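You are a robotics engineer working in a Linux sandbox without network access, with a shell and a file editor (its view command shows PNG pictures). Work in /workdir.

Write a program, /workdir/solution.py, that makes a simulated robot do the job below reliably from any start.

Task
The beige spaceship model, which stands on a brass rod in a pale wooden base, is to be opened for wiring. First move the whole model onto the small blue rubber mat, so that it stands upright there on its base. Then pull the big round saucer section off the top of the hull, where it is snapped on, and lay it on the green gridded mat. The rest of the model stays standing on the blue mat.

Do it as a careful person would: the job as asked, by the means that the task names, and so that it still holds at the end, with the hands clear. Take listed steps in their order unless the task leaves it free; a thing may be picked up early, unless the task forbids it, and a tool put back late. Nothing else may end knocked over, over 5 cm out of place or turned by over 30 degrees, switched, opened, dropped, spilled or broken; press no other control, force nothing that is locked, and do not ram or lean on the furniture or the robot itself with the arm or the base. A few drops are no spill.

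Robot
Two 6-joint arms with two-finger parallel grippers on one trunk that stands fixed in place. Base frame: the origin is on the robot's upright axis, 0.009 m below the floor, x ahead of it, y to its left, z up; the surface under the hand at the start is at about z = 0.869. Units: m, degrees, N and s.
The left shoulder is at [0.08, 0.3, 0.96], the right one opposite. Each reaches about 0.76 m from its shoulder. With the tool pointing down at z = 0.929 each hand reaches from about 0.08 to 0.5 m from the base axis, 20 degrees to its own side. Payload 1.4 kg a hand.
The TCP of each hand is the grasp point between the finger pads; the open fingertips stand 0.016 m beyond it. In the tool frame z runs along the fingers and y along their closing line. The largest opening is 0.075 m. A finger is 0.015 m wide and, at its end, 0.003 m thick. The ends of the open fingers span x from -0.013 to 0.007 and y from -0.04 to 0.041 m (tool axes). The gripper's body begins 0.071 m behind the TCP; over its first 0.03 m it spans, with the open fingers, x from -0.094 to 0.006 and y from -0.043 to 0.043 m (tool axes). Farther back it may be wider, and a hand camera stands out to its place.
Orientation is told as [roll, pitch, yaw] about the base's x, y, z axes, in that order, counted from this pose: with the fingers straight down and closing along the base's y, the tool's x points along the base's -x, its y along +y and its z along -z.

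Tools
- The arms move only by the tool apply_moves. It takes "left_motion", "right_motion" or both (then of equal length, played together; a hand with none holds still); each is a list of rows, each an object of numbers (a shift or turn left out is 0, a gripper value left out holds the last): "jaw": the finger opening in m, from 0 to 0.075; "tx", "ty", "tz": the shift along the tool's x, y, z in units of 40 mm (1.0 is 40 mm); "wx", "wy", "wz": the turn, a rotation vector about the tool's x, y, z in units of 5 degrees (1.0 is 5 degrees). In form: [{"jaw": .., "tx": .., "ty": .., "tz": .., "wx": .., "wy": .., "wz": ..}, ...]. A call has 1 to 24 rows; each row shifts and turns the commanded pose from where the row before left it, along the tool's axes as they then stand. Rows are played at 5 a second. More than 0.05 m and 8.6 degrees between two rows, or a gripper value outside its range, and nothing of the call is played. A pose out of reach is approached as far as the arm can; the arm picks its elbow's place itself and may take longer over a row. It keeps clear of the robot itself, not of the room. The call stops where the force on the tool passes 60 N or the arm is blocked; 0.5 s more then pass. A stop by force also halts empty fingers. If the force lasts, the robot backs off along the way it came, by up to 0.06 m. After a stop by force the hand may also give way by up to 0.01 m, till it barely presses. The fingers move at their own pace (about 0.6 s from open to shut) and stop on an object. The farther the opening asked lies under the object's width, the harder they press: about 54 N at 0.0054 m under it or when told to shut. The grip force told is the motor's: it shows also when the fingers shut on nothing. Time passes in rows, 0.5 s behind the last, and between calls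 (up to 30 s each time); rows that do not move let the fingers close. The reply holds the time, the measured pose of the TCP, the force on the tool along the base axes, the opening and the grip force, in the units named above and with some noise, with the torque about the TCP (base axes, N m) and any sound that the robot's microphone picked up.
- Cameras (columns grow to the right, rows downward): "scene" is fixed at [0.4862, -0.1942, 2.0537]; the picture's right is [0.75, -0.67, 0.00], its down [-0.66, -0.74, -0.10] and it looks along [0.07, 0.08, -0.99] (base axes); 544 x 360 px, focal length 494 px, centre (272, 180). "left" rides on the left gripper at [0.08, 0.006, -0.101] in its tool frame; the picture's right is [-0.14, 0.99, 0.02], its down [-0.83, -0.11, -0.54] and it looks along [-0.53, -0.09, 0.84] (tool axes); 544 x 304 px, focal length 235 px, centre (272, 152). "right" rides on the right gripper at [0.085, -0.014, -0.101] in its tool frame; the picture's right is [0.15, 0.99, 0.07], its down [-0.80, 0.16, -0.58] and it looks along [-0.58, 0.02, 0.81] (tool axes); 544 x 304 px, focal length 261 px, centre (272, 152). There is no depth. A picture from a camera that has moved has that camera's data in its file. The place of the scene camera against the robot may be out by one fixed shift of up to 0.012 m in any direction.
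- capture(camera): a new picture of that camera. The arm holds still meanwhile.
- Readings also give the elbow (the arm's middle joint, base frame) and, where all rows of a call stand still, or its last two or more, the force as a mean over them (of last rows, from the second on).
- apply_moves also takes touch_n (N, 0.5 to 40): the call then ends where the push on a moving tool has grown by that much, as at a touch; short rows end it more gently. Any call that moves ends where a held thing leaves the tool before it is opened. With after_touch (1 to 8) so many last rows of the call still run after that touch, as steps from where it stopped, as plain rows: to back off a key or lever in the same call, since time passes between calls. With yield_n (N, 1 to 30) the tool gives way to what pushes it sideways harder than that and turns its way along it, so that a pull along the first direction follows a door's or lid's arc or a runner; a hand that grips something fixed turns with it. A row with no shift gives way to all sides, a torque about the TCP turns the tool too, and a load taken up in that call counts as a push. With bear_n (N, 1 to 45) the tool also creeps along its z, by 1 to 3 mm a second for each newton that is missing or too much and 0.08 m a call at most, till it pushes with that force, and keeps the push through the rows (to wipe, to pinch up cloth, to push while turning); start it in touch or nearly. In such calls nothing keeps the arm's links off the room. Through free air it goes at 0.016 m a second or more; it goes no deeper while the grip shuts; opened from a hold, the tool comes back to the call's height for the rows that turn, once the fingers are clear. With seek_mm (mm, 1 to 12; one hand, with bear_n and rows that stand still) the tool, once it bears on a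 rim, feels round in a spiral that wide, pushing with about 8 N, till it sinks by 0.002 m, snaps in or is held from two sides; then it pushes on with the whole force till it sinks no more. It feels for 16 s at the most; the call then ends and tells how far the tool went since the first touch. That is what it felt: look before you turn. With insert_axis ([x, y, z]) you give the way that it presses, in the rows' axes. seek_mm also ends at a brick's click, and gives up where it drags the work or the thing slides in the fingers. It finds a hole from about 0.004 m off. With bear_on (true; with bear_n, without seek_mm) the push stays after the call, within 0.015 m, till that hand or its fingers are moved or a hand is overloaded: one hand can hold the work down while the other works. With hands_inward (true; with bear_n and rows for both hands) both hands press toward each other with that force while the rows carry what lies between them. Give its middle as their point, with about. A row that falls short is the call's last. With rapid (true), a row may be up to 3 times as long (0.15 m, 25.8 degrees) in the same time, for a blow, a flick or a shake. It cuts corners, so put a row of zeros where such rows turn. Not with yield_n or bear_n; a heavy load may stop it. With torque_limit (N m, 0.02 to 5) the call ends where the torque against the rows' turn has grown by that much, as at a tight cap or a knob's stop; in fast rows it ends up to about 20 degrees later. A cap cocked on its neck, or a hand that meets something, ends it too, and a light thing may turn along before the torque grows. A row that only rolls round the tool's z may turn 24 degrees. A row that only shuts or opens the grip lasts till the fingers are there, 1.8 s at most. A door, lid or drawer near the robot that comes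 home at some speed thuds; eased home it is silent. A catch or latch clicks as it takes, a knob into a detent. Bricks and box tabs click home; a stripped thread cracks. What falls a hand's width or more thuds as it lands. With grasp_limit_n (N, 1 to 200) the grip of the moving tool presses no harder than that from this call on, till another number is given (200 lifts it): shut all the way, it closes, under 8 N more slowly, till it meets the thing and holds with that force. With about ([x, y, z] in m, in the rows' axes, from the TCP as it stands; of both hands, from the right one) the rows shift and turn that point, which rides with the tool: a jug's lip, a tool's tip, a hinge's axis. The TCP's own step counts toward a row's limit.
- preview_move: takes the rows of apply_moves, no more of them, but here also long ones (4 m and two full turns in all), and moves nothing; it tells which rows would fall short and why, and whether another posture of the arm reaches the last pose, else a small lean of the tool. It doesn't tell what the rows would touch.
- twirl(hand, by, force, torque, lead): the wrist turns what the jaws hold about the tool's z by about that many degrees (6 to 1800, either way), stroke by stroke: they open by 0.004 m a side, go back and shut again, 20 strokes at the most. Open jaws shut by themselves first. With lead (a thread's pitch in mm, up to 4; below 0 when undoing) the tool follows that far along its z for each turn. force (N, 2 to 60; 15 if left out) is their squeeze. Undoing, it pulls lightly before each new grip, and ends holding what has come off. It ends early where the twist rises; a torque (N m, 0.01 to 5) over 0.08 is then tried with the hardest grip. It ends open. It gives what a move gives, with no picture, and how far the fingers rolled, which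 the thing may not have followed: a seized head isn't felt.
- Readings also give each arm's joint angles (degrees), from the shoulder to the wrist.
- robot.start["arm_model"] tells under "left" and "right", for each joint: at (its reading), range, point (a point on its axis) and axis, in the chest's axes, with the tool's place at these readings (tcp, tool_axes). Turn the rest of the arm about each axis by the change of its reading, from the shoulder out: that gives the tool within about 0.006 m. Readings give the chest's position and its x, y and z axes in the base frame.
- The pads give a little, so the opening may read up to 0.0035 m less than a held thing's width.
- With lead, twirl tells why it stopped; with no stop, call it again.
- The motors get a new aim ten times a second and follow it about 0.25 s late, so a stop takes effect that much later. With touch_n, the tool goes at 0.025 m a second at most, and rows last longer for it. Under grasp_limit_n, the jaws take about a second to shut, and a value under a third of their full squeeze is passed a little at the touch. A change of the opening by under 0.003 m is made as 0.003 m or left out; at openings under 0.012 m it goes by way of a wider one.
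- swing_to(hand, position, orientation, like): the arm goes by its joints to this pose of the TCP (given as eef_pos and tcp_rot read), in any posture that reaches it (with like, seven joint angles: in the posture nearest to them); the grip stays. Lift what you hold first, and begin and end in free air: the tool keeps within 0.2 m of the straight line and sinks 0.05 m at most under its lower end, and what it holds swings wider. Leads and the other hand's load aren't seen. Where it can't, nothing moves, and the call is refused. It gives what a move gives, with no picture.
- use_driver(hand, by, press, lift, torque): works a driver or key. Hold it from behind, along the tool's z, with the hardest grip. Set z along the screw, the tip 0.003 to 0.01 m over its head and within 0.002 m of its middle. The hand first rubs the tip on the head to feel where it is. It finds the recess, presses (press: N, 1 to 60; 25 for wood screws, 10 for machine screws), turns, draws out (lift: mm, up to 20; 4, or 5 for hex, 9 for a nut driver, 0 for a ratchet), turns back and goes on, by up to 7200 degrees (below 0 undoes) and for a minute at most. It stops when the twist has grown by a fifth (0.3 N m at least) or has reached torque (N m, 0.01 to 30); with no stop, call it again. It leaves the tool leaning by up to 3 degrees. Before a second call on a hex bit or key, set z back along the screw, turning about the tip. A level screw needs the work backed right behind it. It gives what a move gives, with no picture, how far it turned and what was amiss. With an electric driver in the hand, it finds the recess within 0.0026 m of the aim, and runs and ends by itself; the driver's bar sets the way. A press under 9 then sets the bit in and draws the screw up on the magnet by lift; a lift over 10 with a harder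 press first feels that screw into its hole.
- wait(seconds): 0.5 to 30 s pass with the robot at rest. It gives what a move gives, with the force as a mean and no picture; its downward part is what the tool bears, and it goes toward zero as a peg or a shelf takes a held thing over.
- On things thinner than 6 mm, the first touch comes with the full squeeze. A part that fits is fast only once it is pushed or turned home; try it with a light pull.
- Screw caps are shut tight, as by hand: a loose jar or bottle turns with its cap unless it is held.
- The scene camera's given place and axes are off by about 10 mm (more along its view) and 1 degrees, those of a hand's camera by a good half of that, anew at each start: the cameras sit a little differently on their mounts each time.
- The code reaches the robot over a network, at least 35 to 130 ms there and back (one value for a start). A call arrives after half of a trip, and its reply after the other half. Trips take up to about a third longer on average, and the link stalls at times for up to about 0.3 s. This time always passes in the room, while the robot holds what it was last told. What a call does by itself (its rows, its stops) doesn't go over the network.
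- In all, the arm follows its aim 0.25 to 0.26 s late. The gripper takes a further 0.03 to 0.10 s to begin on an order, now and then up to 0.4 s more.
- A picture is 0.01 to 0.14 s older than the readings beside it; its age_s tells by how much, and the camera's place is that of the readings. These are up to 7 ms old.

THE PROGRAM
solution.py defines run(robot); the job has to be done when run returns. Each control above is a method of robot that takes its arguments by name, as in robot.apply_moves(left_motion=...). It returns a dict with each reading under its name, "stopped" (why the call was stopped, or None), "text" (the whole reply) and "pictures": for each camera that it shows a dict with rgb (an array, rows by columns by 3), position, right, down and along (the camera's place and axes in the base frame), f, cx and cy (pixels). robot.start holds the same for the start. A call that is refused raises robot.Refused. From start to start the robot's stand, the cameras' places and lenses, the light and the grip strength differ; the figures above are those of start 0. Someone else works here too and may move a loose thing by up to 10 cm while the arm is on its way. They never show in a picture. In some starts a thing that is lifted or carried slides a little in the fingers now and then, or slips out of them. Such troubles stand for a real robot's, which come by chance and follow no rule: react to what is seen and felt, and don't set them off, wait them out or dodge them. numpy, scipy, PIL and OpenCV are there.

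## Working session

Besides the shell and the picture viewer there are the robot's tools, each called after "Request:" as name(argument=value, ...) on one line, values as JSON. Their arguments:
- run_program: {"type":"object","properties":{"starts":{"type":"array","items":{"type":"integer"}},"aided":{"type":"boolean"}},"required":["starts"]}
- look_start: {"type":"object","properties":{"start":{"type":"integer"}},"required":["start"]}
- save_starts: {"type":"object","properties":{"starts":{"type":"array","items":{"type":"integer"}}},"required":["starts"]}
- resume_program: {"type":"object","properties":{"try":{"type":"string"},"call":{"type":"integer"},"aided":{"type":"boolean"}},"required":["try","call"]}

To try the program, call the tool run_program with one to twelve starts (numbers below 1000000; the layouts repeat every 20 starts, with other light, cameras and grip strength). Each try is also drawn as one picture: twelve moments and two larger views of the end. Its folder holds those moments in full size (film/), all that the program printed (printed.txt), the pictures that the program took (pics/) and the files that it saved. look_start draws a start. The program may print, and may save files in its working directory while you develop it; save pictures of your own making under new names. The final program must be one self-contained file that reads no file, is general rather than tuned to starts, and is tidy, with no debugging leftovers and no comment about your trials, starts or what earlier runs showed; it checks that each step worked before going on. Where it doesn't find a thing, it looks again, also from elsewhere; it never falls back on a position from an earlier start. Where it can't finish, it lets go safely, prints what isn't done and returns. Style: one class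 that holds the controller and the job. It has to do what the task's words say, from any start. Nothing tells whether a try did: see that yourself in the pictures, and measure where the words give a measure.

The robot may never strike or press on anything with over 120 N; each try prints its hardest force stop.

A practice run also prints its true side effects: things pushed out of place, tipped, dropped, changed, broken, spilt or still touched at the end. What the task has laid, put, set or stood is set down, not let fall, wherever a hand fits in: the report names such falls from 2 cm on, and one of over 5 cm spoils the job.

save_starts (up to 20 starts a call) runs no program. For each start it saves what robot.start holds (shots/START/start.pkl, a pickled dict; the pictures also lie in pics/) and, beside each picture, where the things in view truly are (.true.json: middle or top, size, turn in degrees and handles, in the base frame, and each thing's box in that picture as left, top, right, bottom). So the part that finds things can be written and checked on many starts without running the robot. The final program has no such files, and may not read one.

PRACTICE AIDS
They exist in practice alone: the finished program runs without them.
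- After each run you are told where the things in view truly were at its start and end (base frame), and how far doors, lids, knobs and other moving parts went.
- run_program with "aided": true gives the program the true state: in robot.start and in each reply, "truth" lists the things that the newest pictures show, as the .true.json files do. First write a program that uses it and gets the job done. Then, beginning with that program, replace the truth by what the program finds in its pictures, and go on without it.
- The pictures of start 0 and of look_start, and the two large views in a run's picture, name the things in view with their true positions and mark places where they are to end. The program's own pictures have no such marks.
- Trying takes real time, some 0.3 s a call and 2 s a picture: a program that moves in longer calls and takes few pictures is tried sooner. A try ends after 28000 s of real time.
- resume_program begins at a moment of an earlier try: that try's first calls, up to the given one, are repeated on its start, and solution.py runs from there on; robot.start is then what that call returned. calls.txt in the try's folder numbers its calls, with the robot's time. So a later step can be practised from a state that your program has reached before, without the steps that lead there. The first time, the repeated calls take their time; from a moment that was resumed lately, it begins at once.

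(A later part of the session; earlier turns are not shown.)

```bash
cd /workdir && wc -l main.py && sed -n 1,420p main.py
```

```text
1224 main.py
"""Stand the spaceship model on the blue mat, pull its saucer off and lay that on the green mat.

Poses are 4 x 4 matrices in the base frame; units are m, degrees and N. The model's own frame has
its origin on the bench under the rod, x toward the saucer and z up.
"""
import re
from itertools import product
from types import SimpleNamespace

import cv2
import numpy as np
from scipy.linalg import block_diag
from scipy.optimize import minimize
from scipy.spatial import ConvexHull
from scipy.spatial.transform import Rotation

SIDES = ("left", "right")
OTHER = {"left": "right", "right": "left"}
UP = np.array([0.0, 0.0, 1.0])
JOINTS = [0, 1, 3, 4, 5, 6]              # the third of the seven angles read is a dummy
BENCH_GUESS = 0.862                      # where the search begins; the height is then measured
BENCH_AREA = ((0.2, 1.0), (-0.7, 0.7))
SEEN = 0.56                              # share of an outline that a picture has to bear out

OPEN = 0.075
AJAR = 0.034                             # opened wider, the fingers' roots would hook the wire loop
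ROD_GRIP = 50
SAUCER_GRIP = 24                         # thin plastic: it does not stand the full squeeze
SAUCER_WEIGHT = 1.0
MOST_PULL = 24
CARRY_HEIGHT = 0.03
STANDOFF = 0.12                          # a grasp is begun and ended this far back
RIM_GRIP = 0.063                         # from the saucer's middle to the TCP
RIM_CLEAR = 0.148                        # the same, with the fingers drawn clear of it
RIM_ROLL = {"left": -90, "right": 90}    # one finger over the rim and one under it
ROD_HEIGHT = 0.202
ROD_ANGLES = (60, 65, 55, 70, 75, 50, 80, 85, 90)  # to the hull's axis: these lead through the loop

MAT_SIZES = {"blue": (0.19, 0.11, 0.005), "green": (0.30, 0.22, 0.003)}
BASE_TURN = 111.8                        # the wooden base's long side, from the hull's axis
MIDDLE = np.array([-0.02, -0.008, 0.0])  # between the middles of the base and of the whole model
SEAT = np.array([0.113, 0.0, 0.368])     # the saucer's middle while it is snapped on
LYING_HEIGHT = 0.028                     # the same, over the bench, while it lies by itself


# ---------------------------------------------------------------- geometry

def pose(position=(0, 0, 0), axes=None):
    T = np.eye(4)
    T[:3, 3] = position
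    if axes is not None:
        T[:3, :3] = axes
    return T


def turn(axis, degrees):
    return pose(axes=Rotation.from_euler(axis, degrees, degrees=True).as_matrix())


def apply(T, points):
    return np.asarray(points, float) @ T[:3, :3].T + T[:3, 3]


def heading(vector):
    return np.degrees(np.arctan2(vector[1], vector[0]))


def wrap(degrees, period=360):
    return (degrees + period / 2) % period - period / 2


def upright(T):
    return pose(T[:3, 3]) @ turn("z", heading(T[:, 0]))


def difference(A, B):
    """The shift and the rotation vector (radians) that lead from pose A to pose B."""
    return np.r_[B[:3, 3] - A[:3, 3], Rotation.from_matrix(B[:3, :3] @ A[:3, :3].T).as_rotvec()]


def apart(A, B):
    """The distance and the angle between two poses."""
    step = difference(A, B)
    return np.array([np.linalg.norm(step[:3]), np.degrees(np.linalg.norm(step[3:]))])


def displaced(T, step, pivot):
    """A pose turned about the pivot and then shifted; step is as difference gives it."""
    return pose(pivot + step[:3], Rotation.from_rotvec(step[3:]).as_matrix()) @ pose(-pivot) @ T


def between(A, B, share):
    return displaced(A, share * difference(A, B), A[:3, 3])


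def grasp_at(point, azimuth, beyond, dip=0, roll=0):
    """The tool aimed at a point, dip degrees under level, with its TCP that far beyond the point."""
    return (pose(point) @ turn("z", azimuth) @ pose((beyond, 0, 0))
            @ turn("y", 90 + dip) @ turn("z", roll))


def backed(T, distance):
    """The tool drawn back on the level."""
    return pose(-distance * turn("z", heading(T[:, 2]))[:3, 0]) @ T


def raised(T, height):
    return pose(height * UP) @ T


def at_height(T, z):
    return raised(T, z - T[2, 3])


def way_in(T):
    """Poses on the way to a grasp, from its end."""
    return [backed(T, distance) for distance in (0, STANDOFF / 2, STANDOFF)]


def way_up(T):
    """Poses that take the saucer up from its seat and clear of the hull."""
    return [raised(backed(T, distance), 0.055) for distance in (0.04, STANDOFF)]


def ring(centre, radius):
    angles = np.arange(16) * np.pi / 8
    return centre + radius * np.c_[np.cos(angles), np.sin(angles), np.zeros(16)]


def box(xs, ys, zs):
    return np.array(list(product(xs, ys, zs)), float)


# ---------------------------------------------------------------- shapes

def shape_of(solids, lines=(), least=180):
    """Convex solids (by their corners) and closed lines on them, each with the way it faces.

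    least: so many points of its outline have to be in view for it to be known in a picture.
    """
    return SimpleNamespace(
        solids=solids, lines=lines, least=least, corners=np.vstack(solids + [line for line, _ in lines]),
        faces=[np.unique(ConvexHull(solid).equations.round(6), axis=0) for solid in solids])


def rod_at(height):
    """The rod's middle at a height: it leans a little."""
    return np.array([0.009, -0.03, 0.0]) * (0.28 - height) + height * UP


def hull_parts():
    base = apply(pose((0.0015, -0.0085, 0)) @ turn("z", BASE_TURN),
                 box((-0.1055, 0.1055), (-0.057, 0.057), (0, 0.07)))
    rod = np.vstack([ring(rod_at(z), 0.005) for z in np.linspace(0.07, 0.288, 6)])
    angles = np.linspace(0, np.pi, 13)
    across, down = (np.sign(v) * np.abs(v) ** 0.8 for v in (np.cos(angles), np.sin(angles)))
    hull = np.vstack([np.c_[np.full(13, x), width * across, 0.343 - depth * down] for x, width, depth in (
        (-0.2055, 0.02, 0.0225), (-0.16, 0.03, 0.032), (-0.11, 0.033, 0.043), (-0.055, 0.038, 0.0515),
        (0, 0.04, 0.055), (0.055, 0.039, 0.0535), (0.109, 0.031, 0.043))])
    wings = np.vstack([box((x,), (-y, y), (0.341, 0.343))
                       for x, y in ((-0.001, 0.035), (-0.036, 0.072), (-0.087, 0.0685), (-0.181, 0.024))])
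    tape = box((-0.198, -0.143), (-0.01, 0.014), (0.343,))[[0, 1, 3, 2]]
    collar = ring(rod_at(0.288), 0.01)
    return [rod, base, hull, wings], [(base[[1, 3, 7, 5]], UP), (tape, UP), (collar, -UP)]


def saucer_parts(middle):
    def rings(*profile):
        return [ring(middle + z * UP, radius) for radius, z in profile]

    lens = rings((0.111, -0.0035), (0.111, 0.005), (0.07, -0.013), (0.07, 0.0125), (0.03, -0.0205), (0.03, 0.0195))
    dome = rings((0.03, 0.0195), (0.03, 0.0205), (0.015, 0.027))
    band = rings((0.0845, 0.008), (0.0755, 0.01))
    return [np.vstack(lens), np.vstack(dome)], [(line, UP) for line in band]


def whole_parts():
    neck = box((0.004, 0.085), (-0.031, 0.031), (0.343, 0.36))
    (hull, hull_lines), (saucer, saucer_lines) = hull_parts(), saucer_parts(SEAT)
    return hull + saucer + [neck], hull_lines + saucer_lines


def hand_solids(opening):
    """What the gripper covers in its own camera's picture, in the tool frame."""
    y = opening / 2
    finger = np.vstack([box((-0.01, 0.007), (y, y + 0.003), (0.016,)),
                        box((-0.055, 0.007), (y, y + 0.024), (-0.053,)),
                        box((-0.07, 0.007), (y, y + 0.024), (-0.071, -0.09))])
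    return [finger, finger * (1, -1, 1), box((-0.094, 0.008), (-0.05, 0.05), (-0.1, -0.071))]


HULL = shape_of(*hull_parts())
WHOLE = shape_of(*whole_parts())
SAUCER = shape_of(*saucer_parts(np.zeros(3)), least=110)
WIRE = shape_of([box((-0.118, 0.033), (-0.044, 0), (0.1, 0.3)), box((-0.215, -0.08), (-0.005, 0.005), (0.235, 0.3))])
FINGER_EDGE = np.array([(-0.0655, 0.038, -0.071), (-0.0067, 0.038, 0.0135), (0.0074, 0.038, 0.0135),
                        (0.0074, 0.04, 0.0135), (0.0074, 0.045, -0.014), (0.0074, 0.0613, -0.054),
                        (0.0074, 0.0613, -0.071), (0.0074, 0.038, -0.071)])
FINGERS = shape_of([], [(FINGER_EDGE * (1, sign, 1), np.array([1.0, 0, 0])) for sign in (1, -1)])
HAND_BALLS = np.array(  # x, y, z and radius, in the tool frame: fingers, rail, motors and camera
    [(x, y * sign, z, r) for sign in (1, -1) for x, y, z, r in (
        (-0.003, 0.038, 0.009, 0.008), (-0.012, 0.04, -0.022, 0.015),
        (-0.012, 0.046, -0.06, 0.018), (-0.05, 0.046, -0.06, 0.018))]
    + [(x, y, -0.09, 0.02) for x in (-0.012, -0.044, -0.076) for y in (-0.044, -0.015, 0.015, 0.044)]
    + [(-0.044, 0, -0.13, 0.035), (-0.044, 0, -0.17, 0.04), (0.04, 0, -0.125, 0.012), (0.088, 0, -0.11, 0.022)])


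def hidden_by(shape, points, eye):
    """Which points lie behind one of the shape's solids, as seen from the eye."""
    hidden = np.zeros(len(points), bool)
    for faces in shape.faces:
        rate = (eye - points) @ faces[:, :3].T
        cross = -(points @ faces[:, :3].T + faces[:, 3] + 0.0015) / np.where(np.abs(rate) < 1e-9, 1e-9, rate)
        hidden |= np.where(rate < 0, cross, 0).max(1, initial=0) < np.where(rate < 0, 1, cross).min(1, initial=1)
    return hidden


def placed(shape, T):
    """A shape's solids in the base frame; none where its pose isn't known."""
    return [] if T is None else [apply(T, solid) for solid in shape.solids]


def obstacle(shape, T):
    """The face planes of a shape's solids in the base frame."""
    return [faces @ np.linalg.inv(T) for faces in shape.faces]


# ---------------------------------------------------------------- pictures

def camera_pose(picture):
    axes = Rotation.from_matrix(np.c_[picture["right"], picture["down"], picture["along"]])
    return pose(picture["position"], axes.as_matrix())


def view_of(picture, camera):
    """A picture with its camera's pose, its edges and a mask of the part that may be used."""
    rgb = np.asarray(picture["rgb"], np.float32) / 255
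    lab = cv2.GaussianBlur(cv2.cvtColor(rgb, cv2.COLOR_RGB2Lab), (0, 0), 0.9)
    gx, gy = (cv2.Sobel(lab, cv2.CV_32F, *order, scale=0.125) for order in ((1, 0), (0, 1)))
    power = (gx * gx + gy * gy).sum(2)
    noise = float(np.clip(4 * np.percentile(power, 30), 0.1, 1.5))
    # Edge directions are kept as doubled angles, so that polarity and contrast hardly matter.
    grain = np.dstack([(gx * gx - gy * gy).sum(2), 2 * (gx * gy).sum(2)]) / (power + noise)[..., None]
    free = np.zeros(power.shape, np.uint8)
    free[2:-2, 2:-2] = 1
    return SimpleNamespace(rgb=rgb, grain=grain, contrast=np.sqrt(power), free=free, f=picture["f"],
                           eye=camera[:3, 3], axes=camera[:3, :3],
                           centre=np.float32([picture["cx"], picture["cy"]]) - 0.5)


def project(view, points):
    local = (points - view.eye) @ view.axes
    return view.centre + view.f * local[..., :2] / np.maximum(local[..., 2:], 0.005)


def depth_of(view, points):
    return (points - view.eye) @ view.axes[:, 2]


def sample(image, pixels, how=cv2.INTER_LINEAR):
    return cv2.remap(image, np.ascontiguousarray(pixels, np.float32), None, how)


def without(view, solids, margin=3):
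    """The view with the part masked that some solids cover."""
    free = view.free.copy()
    for solid in solids:
        ahead = solid[depth_of(view, solid) > 0.005]
        if len(ahead) > 2:
            border = cv2.convexHull(project(view, ahead).round().astype(np.int32))
            cv2.fillConvexPoly(free, border, 0)
            cv2.polylines(free, [border], True, 0, 2 * margin)
    return SimpleNamespace(**{**vars(view), "free": free})


def outline(view, shape, T, step):
    """Points every few pixels along those edges of a shape that the view would show."""
    corners, eye = apply(T, shape.corners), apply(np.linalg.inv(T), view.eye)
    pixels, depth = project(view, corners), depth_of(view, corners)
    loops, first = [], 0
    for solid in shape.solids:
        ids = first + np.flatnonzero(depth[first:first + len(solid)] > 0.01)
        if len(ids) > 2:
            loops.append(ids[cv2.convexHull(pixels[ids].astype(np.float32), returnPoints=False)[:, 0]])
        first += len(solid)
    for line, facing in shape.lines:
        ids, ray = first + np.arange(len(line)), eye - line.mean(0)
        if ray @ facing > 0.15 * np.linalg.norm(ray) and depth[ids].min() > 0.01:
            loops.append(ids)
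        first += len(line)
    points, along = [np.zeros((0, 3))], [np.zeros((0, 2))]
    for loop in loops:
        lengths = np.linalg.norm(pixels[np.roll(loop, -1)] - pixels[loop], axis=1)
        ends = np.cumsum(lengths)
        at = np.arange(step / 2, ends[-1], step)
        k = np.searchsorted(ends, at)
        a, b, s = loop[k], np.roll(loop, -1)[k], 1 - (ends[k] - at) / lengths[k]
        s = s * depth[a] / (s * depth[a] + (1 - s) * depth[b])
        points.append(corners[a] + s[:, None] * (corners[b] - corners[a]))
        along.append(pixels[b] - pixels[a])
    points, along = np.vstack(points), np.vstack(along)
    pixels = project(view, points)
    keep = (np.abs(pixels - view.centre) < view.centre + 40).all(1)
    keep[keep] = ~hidden_by(shape, apply(np.linalg.inv(T), points[keep]), eye)
    angle = np.arctan2(along[keep, 0], -along[keep, 1])
    return SimpleNamespace(points=points[keep], pixels=pixels[keep], normal=np.c_[np.cos(angle), np.sin(angle)],
                           grain=np.c_[np.cos(2 * angle), np.sin(2 * angle)])


def match(view, edge, reach):
    """For each outline point, the distance to a like edge in the picture, and the belief in it."""
    offsets = np.arange(-np.ceil(2.5 * reach) - 1, np.ceil(2.5 * reach) + 1.1, 0.5)
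    across = edge.pixels[:, None] + offsets[:, None] * edge.normal[:, None]
    likeness = np.maximum((sample(view.grain, across) * edge.grain[:, None]).sum(2), 0)
    likeness *= sample(view.free, across, cv2.INTER_NEAREST)
    contrast = sample(view.contrast, across, cv2.INTER_CUBIC)
    peak = (contrast[:, 1:-1] >= contrast[:, 2:]) & (contrast[:, 1:-1] > contrast[:, :-2])
    weight = (likeness ** 3 * np.sqrt(np.clip(contrast, 0, 6)))[:, 1:-1] * peak
    weight *= np.exp(-0.5 * (offsets[1:-1] / reach) ** 2)
    total = weight.sum(1)
    return weight @ offsets[1:-1] / (total + 1e-9), total / (total + 0.15)


def soft_edges(view, blur):
    return cv2.GaussianBlur(view.grain * view.free[..., None], (0, 0), blur)


def agreement(view, field, edge, steps, pivot):
    """How well an outline lies on the picture's edges after each of many displacements."""
    every = 1 + len(edge.points) // 220
    levers = (edge.points[::every] - pivot).T.astype(np.float32)
    turns = (view.axes.T @ Rotation.from_rotvec(steps[:, 3:]).as_matrix()).astype(np.float32)
    local = turns @ levers + ((pivot + steps[:, :3] - view.eye) @ view.axes).astype(np.float32)[..., None]
    pixels = (view.f * local[:, :2] / np.maximum(local[:, 2:], 0.005)).transpose(0, 2, 1) + view.centre
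    found = sample(field, pixels).reshape(len(steps), -1)
    return found @ edge.grain[::every].astype(np.float32).ravel() / levers.shape[1]


def refine(view, shape, T, guess, pivot, spread):
    """Draw a pose onto the edges near it."""
    for reach in (3, 2, 2, 1.4, 1.4, 1, 1, 1, 1):
        edge = outline(view, shape, T, 3)
        if len(edge.points) < 10:
            break
        gap, belief = match(view, edge, reach)
        slope = np.stack([((project(view, edge.points + 1e-4 * axis) - edge.pixels) * edge.normal).sum(1)
                          for axis in np.eye(3)], 1) * 1e4
        J = np.c_[slope, np.cross(edge.points - pivot, slope)] * spread
        drift = difference(pose(pivot), T @ np.linalg.inv(guess) @ pose(pivot)) / spread
        W = J.T * belief / (2 * reach ** 2)
        T = displaced(T, spread * np.linalg.solve(W @ J + np.eye(6), W @ gap - drift), pivot)
    return T


def support(view, shape, T):
    """The evidence for a pose, and the share of its visible outline that the picture bears out."""
    edge = outline(view, shape, T, 3)
    if len(edge.points) < 10:
        return 0.0, 0.0
    matched = match(view, edge, 1)[1].sum()
    visible = int(sample(view.free, edge.pixels[None], cv2.INTER_NEAREST).sum())
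    return matched - 0.25 * visible, matched / max(visible, shape.least)


def likeliest(view, shape, poses):
    """The pose with the most evidence, and the share of its outline that is borne out."""
    (_, share), T = max(((support(view, shape, T), T) for T in poses), key=lambda item: item[0])
    return T, share


def fit(view, shape, guess, pivot, shift, swing):
    """The likeliest pose near a guess that may be out by shift, and by swing about the pivot."""
    spread = np.r_[np.ones(3) * shift, np.ones(3) * np.radians(swing)]
    edge = outline(view, shape, guess, 6)
    if len(edge.points) < 15:
        return guess, 0.0
    random = np.random.default_rng(0)
    draws = random.normal(size=(12000, 6))
    for blur, keep, scatter in ((3.5, 120, 0.25), (2.2, 80, 0.12), (1.2, 300, 0)):
        score = agreement(view, soft_edges(view, blur), edge, draws * spread, pivot)
        draws = draws[np.argsort(0.003 * (draws ** 2).sum(1) - score)[:keep]]
        if scatter:
            draws = np.vstack([draws, np.repeat(draws, 50, 0) + scatter * random.normal(size=(50 * keep, 6))])
    results = [refine(view, shape, guess, guess, pivot, spread)]
    while len(draws) and len(results) < 7:
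        results.append(refine(view, shape, displaced(guess, draws[0] * spread, pivot), guess, pivot, spread))
        draws = draws[np.linalg.norm(draws - draws[0], axis=1) > 0.8]
    return likeliest(view, shape, results)


def search(view, shape, height, headings, tilt):
    """The likeliest pose of a shape anywhere on the bench."""
    field, tile = soft_edges(view, 3), 0.2
    offsets = np.linspace(-tile / 2, tile / 2, 19)
    steps = np.c_[box(offsets, offsets, (0,)), np.zeros((len(offsets) ** 2, 3))]
    found = []
    for x, y in product(*(np.arange(low + tile / 2, high, tile) for low, high in BENCH_AREA)):
        here = []
        for azimuth in headings:
            T = pose((x, y, height)) @ turn("z", azimuth)
            edge = outline(view, shape, T, 12)
            if len(edge.points) > 25:
                score = agreement(view, field, edge, steps, T[:3, 3]) * np.sqrt(len(edge.points))
                here.append((score.max(), pose(steps[score.argmax(), :3]) @ T))
        found += sorted(here, key=lambda item: -item[0])[:3]
    best = sorted(found, key=lambda item: -item[0])[:6]
    fits = [fit(view, shape, T, apply(T, shape.corners.mean(0)), 0.014, (tilt, tilt, 5))[0] for _, T in best]
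    return likeliest(view, shape, fits) if fits else (None, 0.0)


def find_mat(view, colour, height, known):
    """A mat's place, heading and scale from the pixels of its colour; None where it isn't seen.

    Masked pixels count neither way. A known mat that is mostly hidden is taken to have moved
    only where its colour shows outside its old outline.
    """
    red, green, blue = np.log(cv2.GaussianBlur(view.rgb, (0, 0), 0.7) + 0.02).transpose(2, 0, 1)
    margins = ((blue - red - 0.2, green - red - 0.05, blue - green) if colour == "blue"
               else (green - red - 0.02, green - blue - 0.04, 2 * green - red - blue - 0.2))
    cell, corner = 0.004, np.array([low for low, _ in BENCH_AREA])
```

```bash
cd /workdir && sed -n 420,820p main.py
```

```text
    cell, corner = 0.004, np.array([low for low, _ in BENCH_AREA])
    x, y = np.meshgrid(*(np.arange(low, high, cell) for low, high in BENCH_AREA))
    votes = sample(np.clip(np.min(margins, axis=0) / 0.05, -1, 1) * view.free,
                   project(view, np.dstack([x, y, np.full(x.shape, height)])))
    size = np.array(MAT_SIZES[colour][:2])

    def cover(mat, x, y):
        c, s = np.cos(np.radians(mat[2])), np.sin(np.radians(mat[2]))
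        u, v = c * (x - mat[0]) + s * (y - mat[1]), c * (y - mat[1]) - s * (x - mat[0])
        return np.prod([np.clip((half - np.abs(w)) / cell + 0.5, 0, 1)
                        for half, w in zip(mat[3] * size / 2, (u, v))], axis=0) * cell ** 2 / size.prod()

    def score(mat, lowest=-1):
        return float((cover(mat, x, y) * np.maximum(votes, lowest)).sum())

    scale = 1.0 if known is None else known[3]
    patch = np.meshgrid(*[np.arange(-50, 51) * cell] * 2)
    places = []
    for angle in range(0, 180, 6):
        _, value, _, at = cv2.minMaxLoc(cv2.filter2D(votes, -1, cover((0, 0, angle, scale), *patch),
                                                     borderType=cv2.BORDER_CONSTANT)
                                        - cv2.filter2D(np.maximum(votes, 0), -1,
                                                       cover((0, 0, angle, 1.5 * scale), *patch)
                                                       - cover((0, 0, angle, 1.15 * scale), *patch)))
        places.append((value, np.r_[corner + cell * np.array(at), angle, scale]))
    start = max(places, key=lambda item: item[0])[1]
    unit = np.array([0.01, 0.01, 4, 0.05 if known is None else 0.0])
    mat = start + unit * minimize(lambda d: 0.001 * d @ d - score(start + unit * d), np.zeros(4),
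                                  method="Powell", options={"xtol": 0.02, "ftol": 1e-3}).x
    mat[3] = np.clip(mat[3], 0.88, 1.12)
    if known is None:
        return mat if score(mat) > 0.5 else None
    if score(mat) > max(score(known) + 0.03, 0.05) and (score(mat) > 0.3 or score(mat, 0) > score(known, 0) + 0.02):
        return mat
    return known if score(known) > -0.03 or score(known, 0) > 0.03 else None


def mat_pose(mat, height):
    return pose((mat[0], mat[1], height)) @ turn("z", mat[2])


# ---------------------------------------------------------------- arms

def links_of(model, chest):
    """An arm's kinematics as its readings have them."""
    axes = np.array(model["axis"])[JOINTS] @ chest[:3, :3].T
    tool = Rotation.from_matrix(np.transpose(model["tool_axes"])).as_matrix()
    return SimpleNamespace(at=np.array(model["at"])[JOINTS], limits=np.array(model["range"])[JOINTS].T,
                           points=apply(chest, np.array(model["point"])[JOINTS]),
                           axes=axes / np.linalg.norm(axes, axis=1)[:, None], tool=chest @ pose(model["tcp"], tool))


def arm_of(model, chest):
    """An arm's kinematics, to be corrected by what its camera shows, and the state of its control.

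    aim: the joint angles wanted; command: those told to the soft joints, which also hold the
    bias (steady error) and the give under load (the upward force that the tool is to exert).
    """
    nominal = links_of(model, chest)
    return SimpleNamespace(**vars(nominal), nominal=nominal, camera=None,
                           aim=nominal.at, command=nominal.at, bias=np.zeros(6), load=0.0)


def chain(arm, q):
    """The tool's pose, and a point on each joint's axis and the axis itself."""
    T, points, axes = np.eye(4), [], []
    turns = Rotation.from_rotvec(arm.axes * np.radians(q - arm.at)[:, None]).as_matrix()
    for point, axis, R in zip(arm.points, arm.axes, turns):
        points.append(apply(T, point))
        axes.append(T[:3, :3] @ axis)
        T = T @ pose(point - R @ point, R)
    return T @ arm.tool, np.array(points), np.array(axes)


def forward(arm, q):
    return chain(arm, q)[0]


def jacobian(arm, q):
    """The tool's pose, and its shift and turn for a radian of each joint."""
    tool, points, axes = chain(arm, q)
    return tool, np.c_[np.cross(axes, tool[:3, 3] - points), axes].T


def first_doubt(arm):
    """The covariance of an arm's errors: the zero of each joint (radians), and a shift of the whole.

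    The tool's place is read best while it points down; its wrist joints are the least exact.
    """
    spread = np.diag(np.r_[np.radians([0.8, 0.7, 0.7, 3, 3, 3]), 0.007, 0.007, 0.007])
    spread[6:, :6] = -jacobian(arm, np.array([0, 15, 108, 57, 90, 0]))[1][:3] @ spread[:6, :6]
    return spread @ spread.T


def inverse(arm, T, q=None):
    """The joint angles for a tool pose, nearest to q; None where it is out of reach."""
    if q is None:
        wrist = apply(T, (-0.044, 0, -0.166)) - arm.points[0]
        q = np.array([arm.axes[0, 2] * heading(wrist), 10, 110, -20, 90, 0])
    weights = np.array([1, 1, 1, 0.2, 0.2, 0.2])
    for _ in range(40):
        tool, J = jacobian(arm, q)
        error, J = weights * difference(tool, T), weights[:, None] * J
        if np.linalg.norm(error) < 2e-4:
            return q
        step = np.degrees(J.T @ np.linalg.solve(J @ J.T + 3e-5 * np.eye(6), error))
        q = np.clip(q + step * min(1, 25 / np.abs(step).max()), *arm.limits)
    return None


def easy(arm, q):
    """Whether a posture leaves room for corrections and for the joints' give."""
    return q is not None and bool(np.all((q > arm.limits[0] + (40, 25, 34, 14, 16, 5))
                                         & (q < arm.limits[1] - (60, 10, 9, 6, 16, 5))))


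def give(arm, q, load):
    """The lead that the joints' command needs for the tool to press upward with that force."""
    return np.degrees(jacobian(arm, q)[1][2] * load / (80, 80, 80, 10, 10, 10))


def balls(arm, q):
    """Balls (x, y, z, radius) that fill the hand and the links."""
    tool, points, axes = chain(arm, q)
    wrist = apply(tool, (-0.044, 0, -0.166))
    motor = wrist + 0.062 * axes[4] * np.sign((points[4] - wrist) @ axes[4])
    links = np.vstack([np.linspace(points[1], points[2], 5)[1:], np.linspace(points[2], points[3], 6)[1:], motor])
    return np.vstack([np.c_[apply(tool, HAND_BALLS[:, :3]), HAND_BALLS[:, 3]],
                      np.c_[links, np.full(len(links), 0.037)]])


def clearance(own, obstacles, others=None):
    """The least gap between an arm's balls and convex obstacles or another arm's balls."""
    gaps = [((own[:, :3] @ faces[:, :3].T + faces[:, 3]).max(1) - own[:, 3]).min() for faces in obstacles]
    if others is not None:
        gaps.append((np.linalg.norm(own[:, None, :3] - others[:, :3], axis=2) - own[:, 3:] - others[:, 3]).min())
    return min(gaps, default=1.0)


def paced(arm, path, speed, least):
    """One posture a row along a joint path, at speed (m a row), easing in and out."""
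    poses = [forward(arm, q) for q in path]
    costs = [max(*(apart(a, b) / (speed, min(7, 300 * speed))), np.abs(p - q).max() / 8, 1e-6)
             for a, b, p, q in zip(poses, poses[1:], path, path[1:])]
    marks = np.r_[0, np.cumsum(costs)]
    count = max(least, int(np.ceil(marks[-1])) + (2 if marks[-1] > 1 else 0))
    paces = np.minimum(np.minimum(np.arange(count) + 1, count - np.arange(count)), 3)
    at = marks[-1] * np.cumsum(paces) / paces.sum()
    return np.transpose([np.interp(at, marks, angles) for angles in np.transpose(path)])


def row_between(A, B):
    step = difference(np.eye(4), np.linalg.inv(A) @ B)
    return dict(zip(("tx", "ty", "tz", "wx", "wy", "wz"),
                    map(float, np.r_[step[:3] / 0.04, np.degrees(step[3:]) / 5])))


class ModelOpener:
    """The controller and the job. A RuntimeError tells of a step that cannot be done."""

    def __init__(self, robot):
        self.robot = robot
        self.reading = robot.start
        chest = pose(self.reading["chest position"], np.transpose(self.reading["chest axes"]))
        self.arms = {side: arm_of(self.reading["arm_model"][side], chest) for side in SIDES}
        self.scene_fix = np.eye(4)  # corrects the scene camera's given pose
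        self.doubt = block_diag(np.diag([0.02, 0.02, 0.007]) ** 2, *map(first_doubt, self.arms.values()))
        self.bench = BENCH_GUESS
        self.model = None           # the model's pose, and its shape with or without the saucer
        self.shape = WHOLE
        self.saucer = None          # the saucer's pose where it lies by itself
        self.mats = {"blue": None, "green": None}
        self.held = {}              # "rod" or "saucer", for each hand that is shut on one

    # ------------------------------------------------------------ moving

    def read_tool(self, side):
        axes = Rotation.from_euler("xyz", self.reading[side + "_tcp_rot"], degrees=True).as_matrix()
        return pose(self.reading[side + "_eef_pos"], axes @ np.diag([-1.0, 1, -1]))

    def joints(self, side):
        read = np.array(self.reading[side + "_joint angles"])[JOINTS]
        exact = inverse(self.arms[side].nominal, self.read_tool(side), read)
        return read if exact is None else exact

    def tool(self, side):
        return forward(self.arms[side], self.joints(side))

    def aimed(self, side):
        return forward(self.arms[side], self.arms[side].aim)

    def play(self, side, rows, **limits):
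        """Play rows on an arm. False where they were cut short."""
        try:
            self.reading = self.robot.apply_moves(**{side + "_motion": rows}, **limits)
        except self.robot.Refused:
            self.resume(side)
            return False
        upset = SIDES if self.reading["stopped"] else [side] if "out of reach" in self.reading["text"] else []
        for each in upset:
            self.resume(each)
        return not upset

    def resume(self, side):
        """Take up control from where the arm has come to rest. A stop takes its load off."""
        arm = self.arms[side]
        if self.reading["stopped"] or not self.gripping(side):
            arm.load = 0.0
        arm.aim, arm.bias = self.joints(side), np.zeros(6)
        arm.command = arm.aim + give(arm, arm.aim, arm.load)

    def follow(self, side, path, speed, load=None):
        """Lead the arm through postures while its load changes evenly. False where it was stopped.

        A load of zero takes all strain off the arm, its bias too.
        """
        arm = self.arms[side]
        bias, load = arm.bias * (load != 0), arm.load if load is None else load
        aims = paced(arm, [arm.aim, *path], speed, 1 + int(abs(load - arm.load) / 0.7))
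        ramps = [np.linspace(*ends, len(aims) + 1)[1:] for ends in ((arm.bias, bias), (arm.load, load))]
        rows = []
        for aim, bias, load in zip(aims, *ramps):
            command = np.clip(aim + bias + give(arm, aim, load), arm.limits[0] + 1, arm.limits[1] - 1)
            parts = 1 + int(max(apart(forward(arm, arm.command), forward(arm, command)) / (0.047, 8.2)))
            poses = [forward(arm.nominal, q) for q in np.linspace(arm.command, command, parts + 1)]
            rows += map(row_between, poses, poses[1:])
            arm.aim, arm.command, arm.bias, arm.load = aim, command, bias, load
        rows.append({"tx": 0.0})
        return all(self.play(side, rows[first:first + 24]) for first in range(0, len(rows), 24))

    def move(self, side, target, speed=0.02, load=None):
        """Move the tool in a straight line. False where it does not get all the way."""
        arm, start = self.arms[side], self.aimed(side)
        count = 1 + int(max(apart(start, target) / (0.01, 3)))
        path = [arm.aim]
        for share in np.arange(1, count + 1) / count:
            q = inverse(arm, between(start, target, share), path[-1])
            if q is None:
                break
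            path.append(q)
        return self.follow(side, path, speed, load) and len(path) > count

    def insist(self, side, target, speed, load=None):
        """Move what a hand holds, and take the move up again where it was cut short."""
        return any(self.gripping(side) and self.move(side, target, speed, load) for _ in range(3))

    def bear(self, side, load):
        return self.follow(side, [self.arms[side].aim], 0.02, load)

    def settle(self, side, within=0.002):
        """Trim the command till the tool is where it is wanted."""
        arm = self.arms[side]
        for _ in range(2):
            if np.all(apart(self.tool(side), self.aimed(side)) < (within, 1.2)):
                break
            arm.bias = arm.bias + 0.8 * np.clip(arm.aim - self.joints(side), -4, 4)
            if not self.follow(side, [arm.aim], 0.02):
                return False
        return True

    def set_jaw(self, side, opening, force=ROD_GRIP):
        return any(self.play(side, [{"jaw": opening}, {"tx": 0.0}], grasp_limit_n=force) for _ in range(2))

    def gripping(self, side):
        return (side in self.held and self.reading[side + "_grasp_force"] > 5
                and 0.004 < self.reading[side + "_grip_width"] < 0.045)

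    def obstacles(self):
        """What an arm has to keep off: the bench, the model, its wires and a saucer that lies about."""
        found = [np.array([[0, 0, 1, -self.bench]])]
        for shape, T in ((self.shape, self.model), (WIRE, self.model), (SAUCER, self.saucer)):
            if T is not None:
                found += obstacle(shape, T)
        return found

    def folded(self, side, azimuth, bends):
        """A posture by its turn to the arm's own side and the bends of shoulder, elbow and wrist."""
        outward = 1 if side == "left" else -1
        return np.array([self.arms[side].axes[0, 2] * outward * azimuth, *bends, 90, 0])

    def tucked(self, side):
        """Postures with the hand drawn in toward the shoulder, those turned outward first."""
        return [self.folded(side, azimuth, bends) for azimuth in (50, 70, 30, 90, 10, -10, -30, -50, -70)
                for bends in ((-45, 145, 10), (-45, 165, -20), (-40, 115, 35))]

    def route(self, side, goal):
        """The shortest of some joint paths to a posture that keeps clear of things, or None."""
        arm, other = self.arms[side], self.arms[OTHER[side]]
        obstacles, others = self.obstacles(), balls(other, other.aim)

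        def gap(q):
            return clearance(balls(arm, q), obstacles, others)

        def length(stops):
            return (np.abs(np.diff(stops, axis=0)) * (1, 1, 1, 0.6, 0.5, 0.3)).max(1).sum()

        vias = [np.r_[q[:5], roll] for q in self.tucked(side) for roll in (arm.aim[5], goal[5])]
        near_start, near_goal = (sorted(vias, key=lambda q: length([end, q]))[:10] for end in (arm.aim, goal))
        ways = [[arm.aim, *via, goal] for via in [(), *zip(vias), *product(near_start, near_goal)]]
        for margin in (0.035, 0.012):
            need = min(margin, gap(arm.aim) - 0.002, gap(goal) - 0.002)
            for stops in sorted(ways, key=lambda way: length(way) + 5 * len(way)):
                path = np.vstack([np.linspace(a, b, 2 + int(np.abs(b - a).max() / 3))[1:]
                                  for a, b in zip(stops, stops[1:])])
                if all(gap(q) >= need for q in path):
                    return path
        return None

    def astray(self, side):
        """Whether a free arm rests farther from its command than friction would leave it."""
        arm = self.arms[side]
        return np.any(apart(forward(arm, arm.command), self.tool(side)) > (0.025, 2.5))

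    def travel(self, side, goal):
        """Bring an empty hand to a posture through free air."""
        for _ in range(2):
            if self.astray(side):
                self.resume(side)
            path = None if goal is None else self.route(side, goal)
            if path is None or not self.follow(side, path, 0.04, 0.0):
                return False
            if not self.astray(side):
                break
        return True

    def park(self, side, also_clear_of=()):
        """Draw an arm in, well away from the model and from other poses that it will take."""
        arm, obstacles = self.arms[side], self.obstacles()[1:]
        for T in also_clear_of:
            obstacles += obstacle(self.shape, T) + obstacle(WIRE, T)
        places = sorted(self.tucked(side), key=lambda q: -min(clearance(balls(arm, q), obstacles), 0.12))
        return np.abs(places[0] - arm.aim).max() < 1 or any(self.travel(side, q) for q in places[:4])

    def park_both(self):
        for side in reversed(SIDES):
            self.park(side)

    # ------------------------------------------------------------ seeing

    def calibrate(self, side):
        """Find where a hand's camera truly sits, from its picture of the open fingers."""
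        arm, best = self.arms[side], 0.0
        for _ in range(3):
            picture, tool = self.robot.capture(camera=side)["pictures"][side], self.read_tool(side)
            view = view_of(picture, camera_pose(picture))
            seen, share = fit(view, FINGERS, tool, view.eye, 0.005, 0.15)
            if share > best:
                best, arm.camera = share, np.linalg.inv(seen) @ camera_pose(picture)
            if best > SEEN:
                return
            self.follow(side, [arm.aim - (0, 0, 10, 10, 0, 0)], 0.04)
        raise RuntimeError(f"the {side} camera does not show the fingers")

    def look(self, camera):
        """A new view, with the robot's own parts masked."""
        picture = self.robot.capture(camera=camera)["pictures"][camera]
        if camera == "scene":
            view, solids = view_of(picture, self.scene_fix @ camera_pose(picture)), []
        else:
            tool = self.tool(camera)
            view = view_of(picture, tool @ self.arms[camera].camera)
            solids = [apply(tool, solid) for solid in hand_solids(self.reading[camera + "_grip_width"])]
        return without(view, solids)

    def views(self):
        """Ever more views of the bench: from the scene camera, then from the hands."""
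        yield "scene", self.look("scene")
        self.park_both()
        yield "scene", self.look("scene")
        for azimuth, side in product((0, -30, 25), reversed(SIDES)):
            if self.travel(side, self.folded(side, azimuth, (-40, 110, 80))):
                yield side, self.look(side)

    def register(self, side):
        """Find the model with a hand's camera, and correct that arm and the scene camera by it.

        A Kalman filter shares the mismatch out. Gives the tool's pose in the model's frame, or None.
        """
        arm, first = self.arms[side], 3 + 9 * SIDES.index(side)
        tool, J = jacobian(arm, self.joints(side))
        H = np.zeros((6, len(self.doubt)))
        H[:, :3], H[:, first:first + 9] = -np.eye(6, 3), np.c_[J, np.eye(6, 3)]
        self.doubt[first + 6:first + 9, first + 6:first + 9] += 0.002 ** 2 * np.eye(3)
        expected = H @ self.doubt @ H.T + np.diag([0.002, 0.002, 0.004, 0.016, 0.016, 0.016]) ** 2
        spread = np.sqrt(np.diag(expected))
        seen, share = fit(self.look(side), self.shape, self.model, tool[:3, 3],
                          spread[:3] + 0.002, np.degrees(spread[3:]))
        if share < SEEN:
            return None
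        relative = np.linalg.inv(seen) @ tool
        gain = self.doubt @ H.T @ np.linalg.inv(expected)
        step = gain @ difference(tool, self.model @ relative)
        self.doubt -= gain @ H @ self.doubt
        zeros, shift = np.split(step[first:first + 9], [6])
        arm.at, arm.points, arm.tool = arm.at - np.degrees(zeros), arm.points + shift, pose(shift) @ arm.tool
        self.scene_fix, self.model = pose(step[:3]) @ self.scene_fix, pose(step[:3]) @ self.model
        self.bench += step[2]
        for colour, mat in self.mats.items():
            if mat is not None:
                self.mats[colour] = mat + np.r_[step[:2], 0, 0]
        return relative
```

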